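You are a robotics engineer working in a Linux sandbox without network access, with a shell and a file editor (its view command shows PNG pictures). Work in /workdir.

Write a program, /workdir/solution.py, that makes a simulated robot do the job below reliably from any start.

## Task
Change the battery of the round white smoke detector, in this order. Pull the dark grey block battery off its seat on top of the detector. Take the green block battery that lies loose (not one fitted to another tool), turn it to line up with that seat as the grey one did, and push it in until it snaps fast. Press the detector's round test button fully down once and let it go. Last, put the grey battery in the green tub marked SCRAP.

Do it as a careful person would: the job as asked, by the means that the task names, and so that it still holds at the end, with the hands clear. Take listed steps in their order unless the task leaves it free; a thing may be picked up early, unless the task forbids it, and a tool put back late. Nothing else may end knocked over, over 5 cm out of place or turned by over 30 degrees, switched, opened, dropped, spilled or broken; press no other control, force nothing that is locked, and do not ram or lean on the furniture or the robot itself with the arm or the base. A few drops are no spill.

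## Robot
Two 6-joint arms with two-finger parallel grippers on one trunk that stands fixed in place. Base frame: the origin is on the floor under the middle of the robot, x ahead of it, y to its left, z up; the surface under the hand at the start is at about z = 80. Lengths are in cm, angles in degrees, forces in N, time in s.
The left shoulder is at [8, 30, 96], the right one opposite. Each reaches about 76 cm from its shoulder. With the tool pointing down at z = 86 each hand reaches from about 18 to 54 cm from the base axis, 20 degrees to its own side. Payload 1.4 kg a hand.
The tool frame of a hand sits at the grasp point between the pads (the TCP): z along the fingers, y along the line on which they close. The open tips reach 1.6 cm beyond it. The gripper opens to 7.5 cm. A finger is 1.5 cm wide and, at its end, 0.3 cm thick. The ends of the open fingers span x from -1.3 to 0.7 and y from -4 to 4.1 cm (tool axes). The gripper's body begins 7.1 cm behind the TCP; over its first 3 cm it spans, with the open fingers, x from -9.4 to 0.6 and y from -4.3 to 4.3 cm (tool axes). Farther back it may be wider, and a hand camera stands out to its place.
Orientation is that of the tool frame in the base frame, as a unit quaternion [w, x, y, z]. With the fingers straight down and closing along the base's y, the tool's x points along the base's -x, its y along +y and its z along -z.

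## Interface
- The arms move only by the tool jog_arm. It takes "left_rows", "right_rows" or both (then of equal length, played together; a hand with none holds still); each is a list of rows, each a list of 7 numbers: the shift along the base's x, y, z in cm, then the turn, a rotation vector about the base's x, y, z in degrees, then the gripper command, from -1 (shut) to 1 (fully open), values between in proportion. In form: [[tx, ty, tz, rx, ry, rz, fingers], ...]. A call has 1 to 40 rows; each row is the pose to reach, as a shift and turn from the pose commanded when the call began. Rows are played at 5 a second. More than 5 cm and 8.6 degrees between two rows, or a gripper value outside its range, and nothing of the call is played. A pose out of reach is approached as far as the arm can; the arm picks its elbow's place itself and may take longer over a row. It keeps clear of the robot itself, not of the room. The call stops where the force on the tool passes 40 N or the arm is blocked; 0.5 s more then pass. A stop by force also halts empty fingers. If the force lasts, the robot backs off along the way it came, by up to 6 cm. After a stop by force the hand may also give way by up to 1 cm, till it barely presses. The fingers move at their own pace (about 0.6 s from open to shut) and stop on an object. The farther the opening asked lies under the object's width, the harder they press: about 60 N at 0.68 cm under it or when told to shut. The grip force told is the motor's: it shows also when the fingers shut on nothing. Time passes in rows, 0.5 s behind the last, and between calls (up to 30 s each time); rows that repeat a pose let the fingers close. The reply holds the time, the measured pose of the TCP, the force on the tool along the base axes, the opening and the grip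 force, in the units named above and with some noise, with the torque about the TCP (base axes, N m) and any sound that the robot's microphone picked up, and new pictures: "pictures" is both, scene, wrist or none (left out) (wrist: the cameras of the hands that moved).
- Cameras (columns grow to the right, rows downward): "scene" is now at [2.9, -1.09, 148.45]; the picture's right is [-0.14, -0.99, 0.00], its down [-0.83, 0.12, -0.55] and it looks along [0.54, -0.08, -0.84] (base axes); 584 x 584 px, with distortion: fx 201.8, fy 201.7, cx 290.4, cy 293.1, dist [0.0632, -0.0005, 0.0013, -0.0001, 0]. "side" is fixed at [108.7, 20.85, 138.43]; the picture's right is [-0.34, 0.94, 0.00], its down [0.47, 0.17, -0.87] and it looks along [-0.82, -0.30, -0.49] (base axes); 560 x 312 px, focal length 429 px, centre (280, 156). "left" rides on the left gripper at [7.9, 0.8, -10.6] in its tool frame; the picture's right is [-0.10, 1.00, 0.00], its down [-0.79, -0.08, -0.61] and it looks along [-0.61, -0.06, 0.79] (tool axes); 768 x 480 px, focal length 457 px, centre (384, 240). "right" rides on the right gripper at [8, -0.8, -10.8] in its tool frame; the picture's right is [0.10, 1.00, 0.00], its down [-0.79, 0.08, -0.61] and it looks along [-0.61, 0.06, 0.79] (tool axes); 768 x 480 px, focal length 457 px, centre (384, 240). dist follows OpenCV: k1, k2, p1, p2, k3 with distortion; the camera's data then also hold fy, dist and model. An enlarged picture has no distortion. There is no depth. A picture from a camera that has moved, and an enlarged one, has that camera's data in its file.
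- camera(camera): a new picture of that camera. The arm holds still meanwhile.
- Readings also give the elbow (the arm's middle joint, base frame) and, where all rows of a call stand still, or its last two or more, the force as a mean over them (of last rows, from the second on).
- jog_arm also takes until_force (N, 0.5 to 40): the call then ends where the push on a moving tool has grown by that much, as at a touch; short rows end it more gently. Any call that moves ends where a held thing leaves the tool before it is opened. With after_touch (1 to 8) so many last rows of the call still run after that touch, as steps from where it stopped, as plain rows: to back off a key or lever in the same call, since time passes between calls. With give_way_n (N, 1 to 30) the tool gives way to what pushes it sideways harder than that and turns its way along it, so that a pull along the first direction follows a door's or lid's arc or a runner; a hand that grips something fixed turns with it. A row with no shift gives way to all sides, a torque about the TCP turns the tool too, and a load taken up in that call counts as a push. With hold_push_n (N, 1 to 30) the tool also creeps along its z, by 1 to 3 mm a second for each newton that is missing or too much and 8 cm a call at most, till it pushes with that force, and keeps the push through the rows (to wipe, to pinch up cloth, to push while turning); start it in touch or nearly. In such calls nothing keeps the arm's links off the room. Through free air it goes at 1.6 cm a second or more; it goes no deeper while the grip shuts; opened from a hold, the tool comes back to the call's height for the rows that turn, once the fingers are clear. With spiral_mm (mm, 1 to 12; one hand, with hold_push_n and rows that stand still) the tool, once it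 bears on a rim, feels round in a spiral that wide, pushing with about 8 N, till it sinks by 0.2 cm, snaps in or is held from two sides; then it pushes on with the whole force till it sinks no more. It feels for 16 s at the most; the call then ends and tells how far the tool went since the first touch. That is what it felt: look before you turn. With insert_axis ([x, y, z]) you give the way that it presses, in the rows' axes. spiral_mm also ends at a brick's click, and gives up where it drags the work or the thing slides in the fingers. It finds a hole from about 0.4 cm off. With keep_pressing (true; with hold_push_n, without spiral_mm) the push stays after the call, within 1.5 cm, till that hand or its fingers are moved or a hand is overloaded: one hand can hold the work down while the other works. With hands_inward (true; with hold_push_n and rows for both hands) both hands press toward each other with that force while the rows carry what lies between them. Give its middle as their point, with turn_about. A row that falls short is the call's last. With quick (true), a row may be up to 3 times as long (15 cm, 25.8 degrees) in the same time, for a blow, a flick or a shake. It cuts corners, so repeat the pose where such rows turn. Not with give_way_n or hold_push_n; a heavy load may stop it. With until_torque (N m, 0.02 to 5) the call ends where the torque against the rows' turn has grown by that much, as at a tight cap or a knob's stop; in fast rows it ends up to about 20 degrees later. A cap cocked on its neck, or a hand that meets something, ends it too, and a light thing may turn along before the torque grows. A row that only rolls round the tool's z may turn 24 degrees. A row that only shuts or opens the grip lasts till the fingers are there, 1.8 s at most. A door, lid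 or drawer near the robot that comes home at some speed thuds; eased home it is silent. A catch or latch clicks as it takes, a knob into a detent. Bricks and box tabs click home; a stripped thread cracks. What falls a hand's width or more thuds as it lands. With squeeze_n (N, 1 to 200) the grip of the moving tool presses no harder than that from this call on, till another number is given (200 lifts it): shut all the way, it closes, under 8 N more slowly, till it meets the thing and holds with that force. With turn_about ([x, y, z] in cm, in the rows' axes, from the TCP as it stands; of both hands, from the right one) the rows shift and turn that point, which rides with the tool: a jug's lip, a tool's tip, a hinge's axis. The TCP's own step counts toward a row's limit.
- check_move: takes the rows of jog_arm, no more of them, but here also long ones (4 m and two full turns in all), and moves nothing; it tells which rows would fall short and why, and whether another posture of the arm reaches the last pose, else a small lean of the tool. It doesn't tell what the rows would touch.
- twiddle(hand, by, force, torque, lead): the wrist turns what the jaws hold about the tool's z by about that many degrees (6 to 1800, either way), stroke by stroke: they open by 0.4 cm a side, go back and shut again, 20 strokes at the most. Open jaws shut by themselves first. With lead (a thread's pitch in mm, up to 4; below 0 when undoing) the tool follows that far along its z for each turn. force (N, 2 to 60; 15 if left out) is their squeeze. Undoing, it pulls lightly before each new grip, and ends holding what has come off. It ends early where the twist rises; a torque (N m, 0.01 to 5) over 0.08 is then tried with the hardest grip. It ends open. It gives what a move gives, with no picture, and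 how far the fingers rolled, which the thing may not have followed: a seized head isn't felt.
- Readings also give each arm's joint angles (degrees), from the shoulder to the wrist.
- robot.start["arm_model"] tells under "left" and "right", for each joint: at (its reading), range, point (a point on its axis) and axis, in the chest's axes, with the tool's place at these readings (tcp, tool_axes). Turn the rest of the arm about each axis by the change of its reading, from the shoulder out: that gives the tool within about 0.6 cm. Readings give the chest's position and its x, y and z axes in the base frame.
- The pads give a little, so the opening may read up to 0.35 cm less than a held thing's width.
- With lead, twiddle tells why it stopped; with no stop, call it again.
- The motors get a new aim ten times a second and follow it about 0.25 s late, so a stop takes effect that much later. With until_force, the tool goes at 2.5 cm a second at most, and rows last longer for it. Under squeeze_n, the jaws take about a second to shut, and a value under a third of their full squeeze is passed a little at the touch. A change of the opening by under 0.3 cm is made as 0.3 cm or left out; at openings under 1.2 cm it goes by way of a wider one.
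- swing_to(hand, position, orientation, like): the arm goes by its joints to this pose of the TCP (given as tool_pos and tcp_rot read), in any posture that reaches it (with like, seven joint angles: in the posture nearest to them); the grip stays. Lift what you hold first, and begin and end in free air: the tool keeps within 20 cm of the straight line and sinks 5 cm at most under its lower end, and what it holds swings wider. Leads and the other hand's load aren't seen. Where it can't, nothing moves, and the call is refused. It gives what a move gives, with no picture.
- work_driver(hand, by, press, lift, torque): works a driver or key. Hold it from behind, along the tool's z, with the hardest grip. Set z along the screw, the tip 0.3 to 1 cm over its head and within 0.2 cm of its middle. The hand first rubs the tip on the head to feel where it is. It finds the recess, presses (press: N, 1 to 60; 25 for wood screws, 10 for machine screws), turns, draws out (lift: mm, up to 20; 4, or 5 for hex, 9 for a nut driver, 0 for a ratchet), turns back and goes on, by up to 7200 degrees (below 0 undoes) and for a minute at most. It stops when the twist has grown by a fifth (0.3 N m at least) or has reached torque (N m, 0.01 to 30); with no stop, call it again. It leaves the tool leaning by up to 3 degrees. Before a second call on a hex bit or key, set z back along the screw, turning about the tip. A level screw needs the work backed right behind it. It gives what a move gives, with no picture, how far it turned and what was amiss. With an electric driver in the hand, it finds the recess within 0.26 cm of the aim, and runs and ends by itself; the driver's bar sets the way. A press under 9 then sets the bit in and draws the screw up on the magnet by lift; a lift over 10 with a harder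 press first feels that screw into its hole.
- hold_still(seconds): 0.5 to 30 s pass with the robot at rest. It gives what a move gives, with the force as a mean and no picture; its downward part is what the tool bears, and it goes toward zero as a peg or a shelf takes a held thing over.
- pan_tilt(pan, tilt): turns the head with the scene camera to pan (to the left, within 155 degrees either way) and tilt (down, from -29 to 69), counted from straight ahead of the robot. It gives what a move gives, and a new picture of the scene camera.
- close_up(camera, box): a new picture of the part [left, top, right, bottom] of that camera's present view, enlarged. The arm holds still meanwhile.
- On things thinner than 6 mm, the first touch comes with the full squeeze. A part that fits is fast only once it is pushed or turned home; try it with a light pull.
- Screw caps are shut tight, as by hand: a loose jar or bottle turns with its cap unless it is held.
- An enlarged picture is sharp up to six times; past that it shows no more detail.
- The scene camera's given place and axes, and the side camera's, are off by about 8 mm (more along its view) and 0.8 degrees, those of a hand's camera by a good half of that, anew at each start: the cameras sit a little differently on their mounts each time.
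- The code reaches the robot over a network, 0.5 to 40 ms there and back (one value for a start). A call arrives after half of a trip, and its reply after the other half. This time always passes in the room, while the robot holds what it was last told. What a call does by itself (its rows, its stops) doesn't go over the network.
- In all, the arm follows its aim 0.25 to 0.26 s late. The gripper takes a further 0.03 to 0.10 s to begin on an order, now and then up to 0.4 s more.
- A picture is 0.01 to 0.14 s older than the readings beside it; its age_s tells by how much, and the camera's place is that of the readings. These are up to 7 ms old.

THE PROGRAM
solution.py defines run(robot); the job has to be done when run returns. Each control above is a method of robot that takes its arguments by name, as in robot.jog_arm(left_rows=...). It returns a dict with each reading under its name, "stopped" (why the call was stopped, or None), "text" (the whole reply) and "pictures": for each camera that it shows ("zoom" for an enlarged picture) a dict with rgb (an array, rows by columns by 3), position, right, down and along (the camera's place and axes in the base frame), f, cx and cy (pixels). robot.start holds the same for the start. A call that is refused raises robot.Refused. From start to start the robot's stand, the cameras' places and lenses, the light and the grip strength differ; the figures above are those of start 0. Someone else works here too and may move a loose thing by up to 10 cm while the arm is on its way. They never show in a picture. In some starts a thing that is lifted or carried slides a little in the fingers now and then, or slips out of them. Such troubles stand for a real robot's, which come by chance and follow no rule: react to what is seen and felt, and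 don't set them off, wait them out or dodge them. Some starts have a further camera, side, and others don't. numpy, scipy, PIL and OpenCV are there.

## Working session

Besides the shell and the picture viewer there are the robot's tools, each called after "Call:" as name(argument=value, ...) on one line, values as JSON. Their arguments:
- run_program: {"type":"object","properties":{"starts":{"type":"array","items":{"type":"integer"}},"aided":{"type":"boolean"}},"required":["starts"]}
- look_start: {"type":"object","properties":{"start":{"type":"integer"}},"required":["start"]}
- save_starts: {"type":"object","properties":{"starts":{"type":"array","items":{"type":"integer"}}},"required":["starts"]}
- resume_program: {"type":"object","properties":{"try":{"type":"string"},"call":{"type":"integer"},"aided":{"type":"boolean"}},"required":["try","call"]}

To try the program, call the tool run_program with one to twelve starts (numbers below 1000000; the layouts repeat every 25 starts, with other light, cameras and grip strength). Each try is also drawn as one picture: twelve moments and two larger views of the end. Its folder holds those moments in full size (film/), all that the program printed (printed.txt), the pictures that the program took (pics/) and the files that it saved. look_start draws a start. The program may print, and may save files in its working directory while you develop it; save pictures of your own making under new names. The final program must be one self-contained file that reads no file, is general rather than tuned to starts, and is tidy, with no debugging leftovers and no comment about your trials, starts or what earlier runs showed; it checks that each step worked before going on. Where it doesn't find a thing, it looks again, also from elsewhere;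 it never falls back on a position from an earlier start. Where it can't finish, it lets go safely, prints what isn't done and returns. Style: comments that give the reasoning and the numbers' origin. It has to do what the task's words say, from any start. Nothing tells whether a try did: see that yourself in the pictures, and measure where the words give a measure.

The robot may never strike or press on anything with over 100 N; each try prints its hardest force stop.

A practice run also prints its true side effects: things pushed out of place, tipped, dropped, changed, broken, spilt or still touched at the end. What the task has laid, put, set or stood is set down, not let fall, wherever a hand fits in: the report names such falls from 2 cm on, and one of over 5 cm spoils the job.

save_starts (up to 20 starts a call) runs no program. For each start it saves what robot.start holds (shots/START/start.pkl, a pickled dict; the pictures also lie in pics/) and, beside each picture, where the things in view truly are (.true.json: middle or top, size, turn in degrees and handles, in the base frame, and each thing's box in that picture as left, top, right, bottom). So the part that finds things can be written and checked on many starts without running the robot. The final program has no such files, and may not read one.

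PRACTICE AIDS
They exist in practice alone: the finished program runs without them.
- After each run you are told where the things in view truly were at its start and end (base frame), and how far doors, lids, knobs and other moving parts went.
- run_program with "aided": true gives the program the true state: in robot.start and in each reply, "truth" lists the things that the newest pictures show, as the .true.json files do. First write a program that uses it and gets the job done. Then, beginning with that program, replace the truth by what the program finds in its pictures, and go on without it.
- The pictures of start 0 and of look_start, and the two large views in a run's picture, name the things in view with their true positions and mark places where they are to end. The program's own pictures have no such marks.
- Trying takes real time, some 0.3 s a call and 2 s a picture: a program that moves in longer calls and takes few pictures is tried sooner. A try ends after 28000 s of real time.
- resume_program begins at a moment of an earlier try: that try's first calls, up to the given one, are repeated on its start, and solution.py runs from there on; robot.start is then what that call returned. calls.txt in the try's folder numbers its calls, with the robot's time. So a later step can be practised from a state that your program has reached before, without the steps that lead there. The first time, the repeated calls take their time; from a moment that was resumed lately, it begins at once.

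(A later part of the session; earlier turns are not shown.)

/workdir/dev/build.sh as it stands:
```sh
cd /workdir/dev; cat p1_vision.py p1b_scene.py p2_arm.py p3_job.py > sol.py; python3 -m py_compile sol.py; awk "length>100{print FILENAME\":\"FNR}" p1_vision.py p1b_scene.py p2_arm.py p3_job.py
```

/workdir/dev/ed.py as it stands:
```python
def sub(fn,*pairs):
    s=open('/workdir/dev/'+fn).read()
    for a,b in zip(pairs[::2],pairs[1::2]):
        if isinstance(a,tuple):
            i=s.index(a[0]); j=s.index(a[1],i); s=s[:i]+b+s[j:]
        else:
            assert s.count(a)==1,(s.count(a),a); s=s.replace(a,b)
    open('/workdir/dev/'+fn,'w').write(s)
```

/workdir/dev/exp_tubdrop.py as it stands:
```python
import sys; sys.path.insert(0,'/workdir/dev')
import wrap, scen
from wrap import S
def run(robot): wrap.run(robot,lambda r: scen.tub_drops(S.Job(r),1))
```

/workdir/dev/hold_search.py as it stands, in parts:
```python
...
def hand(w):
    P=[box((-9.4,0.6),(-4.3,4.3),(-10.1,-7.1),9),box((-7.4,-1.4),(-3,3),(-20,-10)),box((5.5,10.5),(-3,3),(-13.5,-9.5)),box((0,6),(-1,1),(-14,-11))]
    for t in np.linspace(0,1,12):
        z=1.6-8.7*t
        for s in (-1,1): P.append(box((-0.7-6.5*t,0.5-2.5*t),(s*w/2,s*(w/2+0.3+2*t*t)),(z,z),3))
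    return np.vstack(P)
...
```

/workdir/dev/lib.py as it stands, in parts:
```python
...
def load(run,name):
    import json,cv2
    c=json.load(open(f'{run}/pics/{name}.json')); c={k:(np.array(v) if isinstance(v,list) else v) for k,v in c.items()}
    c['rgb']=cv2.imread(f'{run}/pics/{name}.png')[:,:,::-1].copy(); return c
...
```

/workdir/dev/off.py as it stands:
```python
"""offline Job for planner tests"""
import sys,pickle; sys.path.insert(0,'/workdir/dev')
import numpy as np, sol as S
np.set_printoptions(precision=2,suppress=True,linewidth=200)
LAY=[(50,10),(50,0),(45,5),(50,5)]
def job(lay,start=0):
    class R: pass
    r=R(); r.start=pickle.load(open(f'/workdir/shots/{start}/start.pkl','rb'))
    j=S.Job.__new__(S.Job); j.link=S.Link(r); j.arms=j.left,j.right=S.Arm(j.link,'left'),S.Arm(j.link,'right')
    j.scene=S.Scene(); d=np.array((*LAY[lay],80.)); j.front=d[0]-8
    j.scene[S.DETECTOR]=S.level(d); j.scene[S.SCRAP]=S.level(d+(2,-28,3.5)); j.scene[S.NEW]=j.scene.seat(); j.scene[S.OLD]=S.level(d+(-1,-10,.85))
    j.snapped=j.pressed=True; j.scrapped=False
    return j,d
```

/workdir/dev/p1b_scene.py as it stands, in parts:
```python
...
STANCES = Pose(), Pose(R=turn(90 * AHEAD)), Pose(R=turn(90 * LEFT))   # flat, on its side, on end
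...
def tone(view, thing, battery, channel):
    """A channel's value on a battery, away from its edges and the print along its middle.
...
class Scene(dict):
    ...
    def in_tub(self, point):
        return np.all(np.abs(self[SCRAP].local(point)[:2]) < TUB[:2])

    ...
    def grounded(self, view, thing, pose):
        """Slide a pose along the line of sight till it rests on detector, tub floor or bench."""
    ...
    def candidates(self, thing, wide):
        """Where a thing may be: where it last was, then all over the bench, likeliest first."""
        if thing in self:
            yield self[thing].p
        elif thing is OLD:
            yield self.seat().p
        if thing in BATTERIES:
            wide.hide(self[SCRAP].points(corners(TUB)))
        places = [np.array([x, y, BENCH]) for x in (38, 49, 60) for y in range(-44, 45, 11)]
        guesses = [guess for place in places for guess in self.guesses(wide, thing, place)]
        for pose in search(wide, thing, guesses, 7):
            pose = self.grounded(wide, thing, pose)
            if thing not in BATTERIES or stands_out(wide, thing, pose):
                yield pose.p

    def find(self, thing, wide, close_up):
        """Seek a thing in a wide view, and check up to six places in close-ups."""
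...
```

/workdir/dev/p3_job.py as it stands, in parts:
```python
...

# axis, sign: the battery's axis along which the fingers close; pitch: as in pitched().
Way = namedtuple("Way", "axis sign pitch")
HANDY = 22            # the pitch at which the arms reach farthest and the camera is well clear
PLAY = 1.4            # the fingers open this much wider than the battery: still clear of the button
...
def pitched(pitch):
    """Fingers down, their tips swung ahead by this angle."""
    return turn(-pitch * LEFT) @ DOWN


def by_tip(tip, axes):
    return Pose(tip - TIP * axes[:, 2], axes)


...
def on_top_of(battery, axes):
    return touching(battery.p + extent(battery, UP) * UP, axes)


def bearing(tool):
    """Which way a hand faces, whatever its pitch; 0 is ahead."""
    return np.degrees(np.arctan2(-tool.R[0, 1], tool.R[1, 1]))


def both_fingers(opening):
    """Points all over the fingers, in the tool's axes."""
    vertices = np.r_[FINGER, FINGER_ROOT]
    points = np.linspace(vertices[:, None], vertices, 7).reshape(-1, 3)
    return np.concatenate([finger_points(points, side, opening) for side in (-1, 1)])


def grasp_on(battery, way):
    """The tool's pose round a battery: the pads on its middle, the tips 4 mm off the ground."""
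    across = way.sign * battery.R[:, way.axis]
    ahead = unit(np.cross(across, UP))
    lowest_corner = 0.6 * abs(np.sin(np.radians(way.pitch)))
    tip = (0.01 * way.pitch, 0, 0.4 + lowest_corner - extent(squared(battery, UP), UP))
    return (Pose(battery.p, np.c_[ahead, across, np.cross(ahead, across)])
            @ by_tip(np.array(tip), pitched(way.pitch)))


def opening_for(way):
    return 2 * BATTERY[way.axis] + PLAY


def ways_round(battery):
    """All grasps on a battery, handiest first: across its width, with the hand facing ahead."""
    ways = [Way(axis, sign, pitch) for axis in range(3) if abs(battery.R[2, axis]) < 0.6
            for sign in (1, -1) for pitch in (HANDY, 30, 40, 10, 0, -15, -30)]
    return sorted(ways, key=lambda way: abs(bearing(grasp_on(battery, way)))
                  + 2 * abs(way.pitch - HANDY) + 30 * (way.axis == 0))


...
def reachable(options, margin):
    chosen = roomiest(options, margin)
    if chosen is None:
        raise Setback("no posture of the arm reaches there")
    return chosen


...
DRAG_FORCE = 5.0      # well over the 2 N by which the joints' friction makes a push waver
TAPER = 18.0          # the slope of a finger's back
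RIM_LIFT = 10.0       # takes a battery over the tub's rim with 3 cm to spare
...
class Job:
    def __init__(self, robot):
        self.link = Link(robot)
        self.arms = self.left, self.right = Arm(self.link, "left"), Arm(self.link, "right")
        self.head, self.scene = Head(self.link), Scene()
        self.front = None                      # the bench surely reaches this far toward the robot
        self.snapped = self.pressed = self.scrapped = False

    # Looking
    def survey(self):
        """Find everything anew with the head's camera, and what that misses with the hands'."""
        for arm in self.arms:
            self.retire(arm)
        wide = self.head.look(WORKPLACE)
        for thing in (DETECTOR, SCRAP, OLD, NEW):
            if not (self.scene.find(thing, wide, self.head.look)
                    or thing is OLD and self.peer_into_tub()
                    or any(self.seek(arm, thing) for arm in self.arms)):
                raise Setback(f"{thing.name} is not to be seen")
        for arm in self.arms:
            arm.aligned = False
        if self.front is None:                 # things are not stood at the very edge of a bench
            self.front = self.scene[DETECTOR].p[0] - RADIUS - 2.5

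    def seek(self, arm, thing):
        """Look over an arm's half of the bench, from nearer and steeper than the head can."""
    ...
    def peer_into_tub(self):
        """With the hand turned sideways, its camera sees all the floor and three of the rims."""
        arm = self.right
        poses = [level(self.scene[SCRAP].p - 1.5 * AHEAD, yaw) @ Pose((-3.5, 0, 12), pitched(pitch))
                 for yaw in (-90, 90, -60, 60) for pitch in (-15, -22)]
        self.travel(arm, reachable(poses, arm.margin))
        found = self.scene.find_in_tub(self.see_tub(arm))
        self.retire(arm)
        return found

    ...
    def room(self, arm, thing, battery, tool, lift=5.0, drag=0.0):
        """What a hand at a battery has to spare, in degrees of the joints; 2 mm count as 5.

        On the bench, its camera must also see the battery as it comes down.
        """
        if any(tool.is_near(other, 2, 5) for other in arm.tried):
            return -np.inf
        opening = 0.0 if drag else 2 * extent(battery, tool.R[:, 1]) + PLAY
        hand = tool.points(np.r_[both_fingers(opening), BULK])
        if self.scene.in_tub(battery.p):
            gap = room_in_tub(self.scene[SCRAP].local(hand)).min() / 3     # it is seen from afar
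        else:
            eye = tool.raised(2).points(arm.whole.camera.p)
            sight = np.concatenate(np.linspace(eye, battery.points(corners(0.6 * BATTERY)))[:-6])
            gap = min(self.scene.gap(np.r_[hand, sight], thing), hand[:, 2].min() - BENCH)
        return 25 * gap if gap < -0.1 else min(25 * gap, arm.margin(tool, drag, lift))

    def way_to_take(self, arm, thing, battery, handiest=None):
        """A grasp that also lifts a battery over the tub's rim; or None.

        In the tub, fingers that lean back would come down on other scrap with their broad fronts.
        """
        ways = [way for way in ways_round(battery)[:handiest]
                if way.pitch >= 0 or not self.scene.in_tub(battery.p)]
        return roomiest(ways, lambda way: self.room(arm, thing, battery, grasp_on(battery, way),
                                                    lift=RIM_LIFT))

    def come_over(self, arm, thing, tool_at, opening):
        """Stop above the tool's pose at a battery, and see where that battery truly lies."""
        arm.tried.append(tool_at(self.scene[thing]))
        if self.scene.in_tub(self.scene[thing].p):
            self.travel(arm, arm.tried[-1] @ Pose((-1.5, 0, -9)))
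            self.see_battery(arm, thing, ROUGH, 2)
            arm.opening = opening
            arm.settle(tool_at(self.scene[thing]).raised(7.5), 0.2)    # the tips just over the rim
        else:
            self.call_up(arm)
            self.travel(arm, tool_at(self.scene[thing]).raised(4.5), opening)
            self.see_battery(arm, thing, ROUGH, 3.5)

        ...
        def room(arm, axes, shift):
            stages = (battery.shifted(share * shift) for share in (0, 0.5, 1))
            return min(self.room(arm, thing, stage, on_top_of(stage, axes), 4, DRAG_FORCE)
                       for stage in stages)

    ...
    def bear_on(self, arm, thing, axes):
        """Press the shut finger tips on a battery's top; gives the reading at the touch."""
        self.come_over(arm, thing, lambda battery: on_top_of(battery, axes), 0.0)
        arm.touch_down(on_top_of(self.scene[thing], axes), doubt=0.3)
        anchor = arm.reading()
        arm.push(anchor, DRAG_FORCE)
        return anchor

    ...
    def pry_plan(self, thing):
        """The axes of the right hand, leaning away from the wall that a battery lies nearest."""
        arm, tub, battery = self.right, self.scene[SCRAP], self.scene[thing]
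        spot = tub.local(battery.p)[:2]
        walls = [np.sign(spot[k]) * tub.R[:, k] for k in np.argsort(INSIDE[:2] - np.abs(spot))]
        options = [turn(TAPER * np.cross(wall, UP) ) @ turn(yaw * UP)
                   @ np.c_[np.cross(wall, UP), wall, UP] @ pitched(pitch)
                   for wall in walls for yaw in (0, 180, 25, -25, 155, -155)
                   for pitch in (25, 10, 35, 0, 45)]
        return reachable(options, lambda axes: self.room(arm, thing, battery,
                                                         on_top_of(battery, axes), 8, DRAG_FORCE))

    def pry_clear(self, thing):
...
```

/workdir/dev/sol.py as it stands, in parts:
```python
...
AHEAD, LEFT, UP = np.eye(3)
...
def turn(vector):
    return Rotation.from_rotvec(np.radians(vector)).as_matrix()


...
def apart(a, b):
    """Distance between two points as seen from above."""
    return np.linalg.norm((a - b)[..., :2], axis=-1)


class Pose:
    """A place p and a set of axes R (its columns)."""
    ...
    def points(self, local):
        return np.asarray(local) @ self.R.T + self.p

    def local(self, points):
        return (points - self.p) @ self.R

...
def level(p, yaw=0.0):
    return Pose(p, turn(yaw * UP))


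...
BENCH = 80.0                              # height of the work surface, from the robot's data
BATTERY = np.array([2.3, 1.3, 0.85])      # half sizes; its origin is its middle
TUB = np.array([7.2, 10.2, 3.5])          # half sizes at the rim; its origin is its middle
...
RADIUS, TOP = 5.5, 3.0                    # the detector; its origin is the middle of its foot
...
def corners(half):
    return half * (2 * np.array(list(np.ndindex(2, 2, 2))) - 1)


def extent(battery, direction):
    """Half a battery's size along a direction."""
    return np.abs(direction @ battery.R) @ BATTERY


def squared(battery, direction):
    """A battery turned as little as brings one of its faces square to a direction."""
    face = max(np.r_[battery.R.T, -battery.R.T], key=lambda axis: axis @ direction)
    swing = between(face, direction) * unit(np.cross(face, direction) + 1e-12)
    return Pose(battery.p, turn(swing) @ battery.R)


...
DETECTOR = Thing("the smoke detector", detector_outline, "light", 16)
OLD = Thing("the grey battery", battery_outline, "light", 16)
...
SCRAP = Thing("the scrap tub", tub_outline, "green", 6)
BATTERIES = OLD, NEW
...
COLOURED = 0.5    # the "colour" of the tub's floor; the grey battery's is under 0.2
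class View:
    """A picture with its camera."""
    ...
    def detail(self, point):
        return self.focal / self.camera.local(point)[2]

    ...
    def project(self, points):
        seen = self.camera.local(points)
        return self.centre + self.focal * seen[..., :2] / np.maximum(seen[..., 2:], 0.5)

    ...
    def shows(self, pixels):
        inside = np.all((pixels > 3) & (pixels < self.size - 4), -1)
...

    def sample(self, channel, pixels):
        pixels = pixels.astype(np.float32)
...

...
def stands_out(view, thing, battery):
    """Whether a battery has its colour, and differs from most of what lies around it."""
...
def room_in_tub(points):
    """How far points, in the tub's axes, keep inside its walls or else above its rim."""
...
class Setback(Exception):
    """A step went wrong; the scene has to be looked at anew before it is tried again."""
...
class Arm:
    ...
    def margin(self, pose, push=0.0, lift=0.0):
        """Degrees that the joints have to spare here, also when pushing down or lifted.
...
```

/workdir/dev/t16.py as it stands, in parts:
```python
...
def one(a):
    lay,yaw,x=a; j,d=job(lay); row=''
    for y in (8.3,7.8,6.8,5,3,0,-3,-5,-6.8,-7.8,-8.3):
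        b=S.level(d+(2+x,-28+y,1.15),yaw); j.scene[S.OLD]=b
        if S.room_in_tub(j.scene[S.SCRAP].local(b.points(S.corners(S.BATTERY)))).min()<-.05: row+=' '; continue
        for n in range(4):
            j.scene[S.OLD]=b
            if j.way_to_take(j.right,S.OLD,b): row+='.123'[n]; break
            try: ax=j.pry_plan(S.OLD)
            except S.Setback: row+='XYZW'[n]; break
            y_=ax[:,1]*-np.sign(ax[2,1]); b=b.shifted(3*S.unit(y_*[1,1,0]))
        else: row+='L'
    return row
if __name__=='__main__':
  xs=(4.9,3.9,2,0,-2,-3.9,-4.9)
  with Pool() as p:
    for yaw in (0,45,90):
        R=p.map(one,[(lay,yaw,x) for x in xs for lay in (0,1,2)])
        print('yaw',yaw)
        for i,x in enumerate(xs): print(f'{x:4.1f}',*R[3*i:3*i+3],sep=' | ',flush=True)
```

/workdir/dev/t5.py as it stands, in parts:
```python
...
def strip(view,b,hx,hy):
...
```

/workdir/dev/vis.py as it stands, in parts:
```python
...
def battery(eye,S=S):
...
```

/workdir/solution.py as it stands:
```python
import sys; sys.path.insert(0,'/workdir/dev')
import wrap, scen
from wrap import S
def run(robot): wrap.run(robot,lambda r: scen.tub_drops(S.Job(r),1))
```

```bash
cd /workdir/dev; cat > /tmp/t.py <<'E'
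import sys,glob,json,os; sys.path.insert(0,'/workdir/dev')
import numpy as np, sol as S
from lib import load
np.set_printoptions(precision=2,suppress=True)
for run,P in (('062_start86',[((68.83,16.79,80.85),(0,0,-1.3))]),('063_start87',[((29.75,-17.92,82.3),(2.3,90,-2.3)),((29.27,-12.57,82.3),(68.9,69.6,-68.9))])):
  for p,r in P:
    p=S.Pose(p,S.turn(np.array(r,float))); n=0
    for f in sorted(glob.glob(f'../runs/{run}/pics/*_zoom.json')):
        c=json.load(open(f))
        if c['position'][2]<135: continue
        v=S.View.of(load('../runs/'+run,os.path.basename(f)[:-5]))
        u=v.project(p.p)
        if not v.shows(u[None])[0]: continue
        px=v.project(p.points(S.corners(.55*S.BATTERY)))
        print(run,f[-13:],u,round(v.detail(p.p),1),'col',np.sort(v.sample('colour',px[None])[0]),S.stands_out(v,S.OLD,p)); n+=1
        if n>3: break
E
python3 /tmp/t.py
```

```text
062_start86 007_zoom.json [200.95 187.87] 5.5 col [0.27 0.28 0.3  0.31 0.41 0.44 0.5  0.5 ] True
062_start86 008_zoom.json [139.27  14.29] 15.1 col [0.27 0.27 0.31 0.32 0.33 0.37 0.5  0.5 ] True
062_start86 010_zoom.json [187.99  55.75] 14.9 col [0.29 0.29 0.31 0.31 0.41 0.45 0.5  0.5 ] True
062_start86 011_zoom.json [383.47  20.57] 15.1 col [0.29 0.29 0.3  0.31 0.39 0.46 0.5  0.5 ] True
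063_start87 007_zoom.json [424.67 389.7 ] 7.3 col [0.23 0.28 0.31 0.47 0.5  0.5  0.5  0.5 ] True
063_start87 064_zoom.json [424.67 389.71] 7.3 col [0.23 0.28 0.32 0.49 0.5  0.5  0.5  0.5 ] True
063_start87 089_zoom.json [424.67 389.7 ] 7.3 col [0.23 0.29 0.31 0.48 0.5  0.5  0.5  0.5 ] True
063_start87 093_zoom.json [380.44 282.79] 17.6 col [0.2  0.22 0.26 0.34 0.44 0.5  0.5  0.5 ] True
063_start87 007_zoom.json [385.78 393.07] 7.4 col [0.36 0.5  0.5  0.5  0.5  0.5  0.5  0.5 ] False
063_start87 064_zoom.json [385.79 393.08] 7.4 col [0.34 0.5  0.5  0.5  0.5  0.5  0.5  0.5 ] False
063_start87 067_zoom.json [564.36 546.32] 19.9 col [0.32 0.5  0.5  0.5  0.5  0.5  0.5  0.5 ] True
063_start87 089_zoom.json [385.78 393.07] 7.4 col [0.37 0.5  0.5  0.5  0.5  0.5  0.5  0.5 ] False
```

```bash
cd /workdir/dev; cat > /tmp/e.py <<'E'
from ed import sub
sub('p1b_scene.py',
'''            pose = self.grounded(wide, thing, pose)
            if thing not in BATTERIES or stands_out(wide, thing, pose):
''',
'''            pose = self.grounded(wide, thing, pose)
            if thing is OLD and tone(wide, thing, pose, "colour") > COLOURED / 2:
                continue                       # wood in shadow is just as dark
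            if thing not in BATTERIES or stands_out(wide, thing, pose):
''')
sub('p3_job.py',
'''# axis, sign: the battery's axis along which the fingers close; pitch: as in pitched().
Way = namedtuple("Way", "axis sign pitch")
''',
'''# axis, sign: the battery's axis along which the fingers close; pitch: as in pitched();
# roll: how far their tips are swung to the left.
Way = namedtuple("Way", "axis sign pitch roll", defaults=[0])
''',
'''    lowest_corner = 0.6 * abs(np.sin(np.radians(way.pitch)))
    tip = (0.01 * way.pitch, 0, 0.4 + lowest_corner - extent(squared(battery, UP), UP))
    return (Pose(battery.p, np.c_[ahead, across, np.cross(ahead, across)])
            @ by_tip(np.array(tip), pitched(way.pitch)))
''',
'''    axes = turn(way.roll * AHEAD) @ pitched(way.pitch)
    lowest_corner = np.abs(axes[2, :2]) @ (0.6, BATTERY[way.axis])
    tip = (0.01 * way.pitch, 0, 0.4 + lowest_corner - extent(squared(battery, UP), UP))
    return (Pose(battery.p, np.c_[ahead, across, np.cross(ahead, across)])
            @ by_tip(np.array(tip), axes))
''',
'''def ways_round(battery):
    """All grasps on a battery, handiest first: across its width, with the hand facing ahead."""
    ways = [Way(axis, sign, pitch) for axis in range(3) if abs(battery.R[2, axis]) < 0.6
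            for sign in (1, -1) for pitch in (HANDY, 30, 40, 10, 0, -15, -30)]
    return sorted(ways, key=lambda way: abs(bearing(grasp_on(battery, way)))
                  + 2 * abs(way.pitch - HANDY) + 30 * (way.axis == 0))
''',
'''def ways_round(battery, leaning_back=(-15, -30), rolls=(0,)):
    """All grasps on a battery, handiest first: across its width, with the hand facing ahead."""
    ways = [Way(axis, sign, pitch, roll) for axis in range(3) if abs(battery.R[2, axis]) < 0.6
            for sign in (1, -1) for pitch in (HANDY, 30, 40, 10, 0, *leaning_back) for roll in rolls]
    return sorted(ways, key=lambda way: abs(bearing(grasp_on(battery, way)))
                  + 2 * abs(way.pitch - HANDY) + 6 * abs(way.roll) + 30 * (way.axis == 0))
''',
'''        In the tub, fingers that lean back would come down on other scrap with their broad fronts.
        """
        ways = [way for way in ways_round(battery)[:handiest]
                if way.pitch >= 0 or not self.scene.in_tub(battery.p)]
''',
'''        In the tub the hand may lean away from a wall; but not far back, or the fingers' broad
        fronts would come down on other scrap.
        """
        ways = ways_round(battery)[:handiest]
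        if self.scene.in_tub(battery.p):
            ways = ways_round(battery, leaning_back=(-8,), rolls=(0, 10, -10))
''',
'''arm.tried[-1] @ Pose((-1.5, 0, -9))''','''arm.tried[-1] @ Pose((0, 0, -9))''',
'''        options = [turn(TAPER * np.cross(wall, UP) ) @ turn(yaw * UP)
''','''        options = [turn(TAPER * np.cross(wall, UP)) @ turn(yaw * UP)
''',
'''        return reachable(options, lambda axes: self.room(arm, thing, battery,
                                                         on_top_of(battery, axes), 8, DRAG_FORCE))
''',
'''        return reachable(options, lambda axes: self.room(
            arm, thing, battery, on_top_of(battery, axes), RIM_LIFT, DRAG_FORCE))
''',
'''        arm = self.right
        self.bear_on(arm, thing, self.pry_plan(thing))
''',
'''        arm = self.right
        if apart(self.scene[SCRAP].p, self.tub_stood) > 2.5:   # each try nudges it by about 1 cm
            raise Setback(f"{thing.name} has fallen into the tub, and cannot be taken up again")
        self.bear_on(arm, thing, self.pry_plan(thing))
''',
'''        self.snapped = self.pressed = self.scrapped = False
''','''        self.tub_stood = None
        self.snapped = self.pressed = self.scrapped = False
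''',
'''            self.front = self.scene[DETECTOR].p[0] - RADIUS - 2.5
''','''            self.front = self.scene[DETECTOR].p[0] - RADIUS - 2.5
            self.tub_stood = self.scene[SCRAP].p
''')
E
PYTHONPATH=. python3 /tmp/e.py; sh build.sh
python3 - <<'E'
s=open('/workdir/dev/t16.py').read()
s=s.replace("lay,yaw,x=a;","lay,yaw,x,st=a;").replace("b=S.level(d+(2+x,-28+y,1.15),yaw);","b=S.level(d+(2+x,-28+y,(1.15,1.6)[st]),yaw)@S.STANCES[st];")
s=s.replace("for yaw in (0,45,90):","for yaw,st in ((0,0),(45,0),(90,0),(0,1),(90,1)):").replace("(lay,yaw,x) for","(lay,yaw,x,st) for").replace("print('yaw',yaw)","print('yaw',yaw,st)").replace("xs=(4.9,3.9,2,0,-2,-3.9,-4.9)","xs=(5.3,4.9,3.9,2,0,-2,-3.9,-4.9,-5.3)")
s=s.replace("print(f'{x:4.1f}',*R[3*i:3*i+3],sep=' | ',flush=True)","R[3*i].strip() and print(f'{x:4.1f}',*R[3*i:3*i+3],sep=' | ',flush=True)")
open('/workdir/dev/t16.py','w').write(s)
E
time python3 t16.py
```

```text
p3_job.py:65
yaw 0 0
 3.9 |  11.....11  |  11.....11  |  11.....11 
 2.0 |  .........  |  .........  |  ......... 
 0.0 |  .........  |  .........  |  ......... 
-2.0 |  .......11  |  11.....11  |  ......... 
-3.9 |  11.....11  |  11.....11  |  11.....11 
yaw 45 0
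 2.0 |   ......1   |   ......1   |   ......1  
 0.0 |   ......1   |   ......1   |   ......1  
-2.0 |   1.....1   |   1.....1   |   1.....1  
yaw 90 0
 4.9 |   1111111   |   1111111   |   1111111  
 3.9 |   1.....1   |   1.....1   |   1.....1  
 2.0 |   .......   |   .......   |   .......  
 0.0 |   .......   |   .......   |   .......  
-2.0 |   .......   |   .......   |   .......  
-3.9 |   1.....1   |   1.....1   |   1.....1  
-4.9 |   1.....1   |   1.....1   |   1.....1  
yaw 0 1
 3.9 | 111.....111 | 111.....111 | 111.....111
 2.0 | ........... | ........... | ...........
 0.0 | ........... | ........... | ...........
-2.0 | 11.......11 | 11.......11 | ...........
-3.9 | 11.......11 | 11.......11 | 11.......11
yaw 90 1
 5.3 |   1111111   |   1111111   |   1111111  
 4.9 |   1111111   |   1111111   |   1111111  
 3.9 |   1.....1   |   1.....1   |   1.....1  
 2.0 |   .......   |   .......   |   .......  
 0.0 |   .......   |   .......   |   .......  
-2.0 |   .......   |   .......   |   .......  
-3.9 |   1.....1   |   1.....1   |   1.....1  
-4.9 |   1.....1   |   1.....1   |   1.....1  
-5.3 |   1.....X   |   1.....1   |   1.....1  
real	0m51.820s
user	1m34.276s
sys	0m2.861s
```

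```bash
cd /workdir/dev; cat > /tmp/t.py <<'E'
import sys; sys.path.insert(0,'/workdir/dev')
from off import *
for lay in (0,1,3):
  j,d=job(lay); b=S.level(d+(2-1.8,-28+8.3,1.6))@S.STANCES[1]; j.scene[S.OLD]=b; R=[]
  for w in S.ways_round(b,(-8,),(0,5,-5,10,-10)):
    t=S.grasp_on(b,w); hand=t.points(np.r_[S.both_fingers(S.opening_for(w)),S.BULK])
    g=S.room_in_tub(j.scene[S.SCRAP].local(hand)).min()
    if g>-.6: R.append((round(g,2),tuple(w),round(S.bearing(t)),[round(j.right.margin(t,0,l),1) for l in (0,7.5,10)]))
  print(lay); [print('  ',r) for r in sorted(R,reverse=True)[:7]]
E
python3 /tmp/t.py | sed 's/np.float64//g'
```

```text
0
   ((0.32), (0, 1, -8, -10), -90, [(7.0), (-6.5), -inf])
   ((0.13), (0, -1, 40, 10), 90, [(9.7), (6.5), (4.5)])
   ((0.05), (0, 1, 0, -5), -90, [(8.4), (-0.9), (-10.0)])
   ((0.03), (0, 1, 0, -10), -90, [(3.9), -inf, -inf])
   ((-0.17), (0, 1, -8, -5), -90, [(10.1), (6.9), (0.6)])
   ((-0.34), (0, -1, 40, 5), 90, [(12.3), (9.6), (8.2)])
   ((-0.36), (0, 1, 0, 0), -90, [(8.2), (8.2), (5.0)])
1
   ((0.32), (0, 1, -8, -10), -90, [(9.4), (-1.4), (-8.4)])
   ((0.13), (0, -1, 40, 10), 90, [(10.1), (2.5), (-4.0)])
   ((0.05), (0, 1, 0, -5), -90, [(11.4), (6.3), (0.2)])
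   ((0.03), (0, 1, 0, -10), -90, [(8.5), (-5.5), (-14.1)])
   ((-0.17), (0, 1, -8, -5), -90, [(12.1), (9.3), (3.7)])
   ((-0.34), (0, -1, 40, 5), 90, [(12.6), (9.9), (7.2)])
   ((-0.36), (0, 1, 0, 0), -90, [(13.9), (11.2), (9.9)])
3
   ((0.32), (0, 1, -8, -10), -90, [(8.7), (-2.4), (-10.3)])
   ((0.13), (0, -1, 40, 10), 90, [(10.2), (7.1), (1.6)])
   ((0.05), (0, 1, 0, -5), -90, [(10.3), (4.0), (-2.6)])
   ((0.03), (0, 1, 0, -10), -90, [(7.2), (-9.8), -inf])
   ((-0.17), (0, 1, -8, -5), -90, [(11.5), (8.5), (3.1)])
   ((-0.34), (0, -1, 40, 5), 90, [(12.7), (10.1), (8.8)])
   ((-0.36), (0, 1, 0, 0), -90, [(12.9), (10.1), (8.7)])
```

```bash
cd /workdir/dev; cat > /tmp/e.py <<'E'
from ed import sub
sub('p3_job.py',
'''            gap = room_in_tub(self.scene[SCRAP].local(hand)).min() / 3     # it is seen from afar
''',
'''            # The tub is seen from afar; but it is light, and yields 5 mm to the fingers' backs.
            yields = 0.5 * np.clip((hand[:, 2] - BENCH) / (2 * TUB[2]), 0, 1)
            gap = np.min(room_in_tub(self.scene[SCRAP].local(hand)) + yields) / 3
''')
E
PYTHONPATH=. python3 /tmp/e.py; sh build.sh; python3 t16.py > /tmp/a.txt; sed -i 's/rolls=(0, 10, -10)/rolls=(0,)/' sol.py; python3 t16.py > /tmp/b.txt; sh build.sh; paste /tmp/a.txt /tmp/b.txt | expand -t 56
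```

```text
p3_job.py:65
p3_job.py:65
yaw 0 0                                                 yaw 0 0
 3.9 |  1.......1  |  1.......1  |  1.......1            3.9 |  11.....11  |  11.....11  |  11.....11 
 2.0 |  .........  |  .........  |  .........            2.0 |  11.......  |  .........  |  ......... 
 0.0 |  .........  |  .........  |  .........            0.0 |  .........  |  .........  |  ......... 
-2.0 |  .........  |  .........  |  .........           -2.0 |  .........  |  .........  |  ......... 
-3.9 |  1.......1  |  1.......1  |  1.......1           -3.9 |  11.....11  |  11.....11  |  11.....11 
yaw 45 0                                                yaw 45 0
 2.0 |   .......   |   .......   |   .......             2.0 |   ......1   |   ......1   |   ......1  
 0.0 |   .......   |   .......   |   .......             0.0 |   ......1   |   ......1   |   ......1  
-2.0 |   .......   |   .......   |   .......            -2.0 |   1.....1   |   1.....1   |   1.....1  
yaw 90 0                                                yaw 90 0
 4.9 |   1111111   |   1111111   |   1111111             4.9 |   1111111   |   1111111   |   1111111  
 3.9 |   .......   |   .......   |   .......             3.9 |   11...11   |   11...11   |   11...11  
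 2.0 |   .......   |   .......   |   .......             2.0 |   .......   |   .......   |   .......  
 0.0 |   .......   |   .......   |   .......             0.0 |   .......   |   .......   |   .......  
-2.0 |   .......   |   .......   |   .......            -2.0 |   .......   |   .......   |   .......  
-3.9 |   1.....1   |   ......1   |   .......            -3.9 |   1.....1   |   1.....1   |   1.....1  
-4.9 |   1.....1   |   1.....1   |   1.....1            -4.9 |   1.....1   |   1.....1   |   1.....1  
yaw 0 1                                                 yaw 0 1
 3.9 | 11.......11 | 11.......11 | 11.......11           3.9 | 111.....111 | 111.....111 | 111.....111
 2.0 | ........... | ........... | ...........           2.0 | 111.......1 | ........... | ...........
 0.0 | ........... | ........... | ...........           0.0 | ........... | ........... | ...........
-2.0 | ........... | ........... | ...........          -2.0 | ........... | ........... | ...........
-3.9 | 11.......11 | 11.......11 | 11.......11          -3.9 | 111.....111 | 111.....111 | 111.....111
yaw 90 1                                                yaw 90 1
 5.3 |   1111111   |   1111111   |   1111111             5.3 |   1111111   |   1111111   |   1111111  
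 4.9 |   1111111   |   1111111   |   1111111             4.9 |   1111111   |   1111111   |   1111111  
 3.9 |   .......   |   .......   |   .......             3.9 |   11...11   |   11...11   |   11...11  
 2.0 |   .......   |   .......   |   .......             2.0 |   .......   |   .......   |   .......  
 0.0 |   .......   |   .......   |   .......             0.0 |   .......   |   .......   |   .......  
-2.0 |   .......   |   .......   |   .......            -2.0 |   .......   |   .......   |   .......  
-3.9 |   ......1   |   ......1   |   .......            -3.9 |   1.....1   |   1.....1   |   1.....1  
-4.9 |   1.....1   |   1.....1   |   1.....1            -4.9 |   1.....1   |   1.....1   |   1.....1  
-5.3 |   1.....1   |   1.....1   |   1.....1            -5.3 |   1.....1   |   1.....1   |   1.....1  
```

```bash
cd /workdir/dev; cat > /tmp/e.py <<'E'
from ed import sub
sub('p3_job.py',
'''    ways = [Way(axis, sign, pitch, roll) for axis in range(3) if abs(battery.R[2, axis]) < 0.6
            for sign in (1, -1) for pitch in (HANDY, 30, 40, 10, 0, *leaning_back) for roll in rolls]
''',
'''    ways = [Way(axis, sign, pitch, roll) for axis in range(3) if abs(battery.R[2, axis]) < 0.6
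            for sign in (1, -1) for pitch in (HANDY, 30, 40, 10, 0, *leaning_back)
            for roll in rolls]
''')
E
PYTHONPATH=. python3 /tmp/e.py; sh build.sh; sed -i 's/S.Job(r),1)/S.Job(r),3)/' exp_tubdrop.py; cp exp_tubdrop.py ../solution.py
```

```text
(no output)
```

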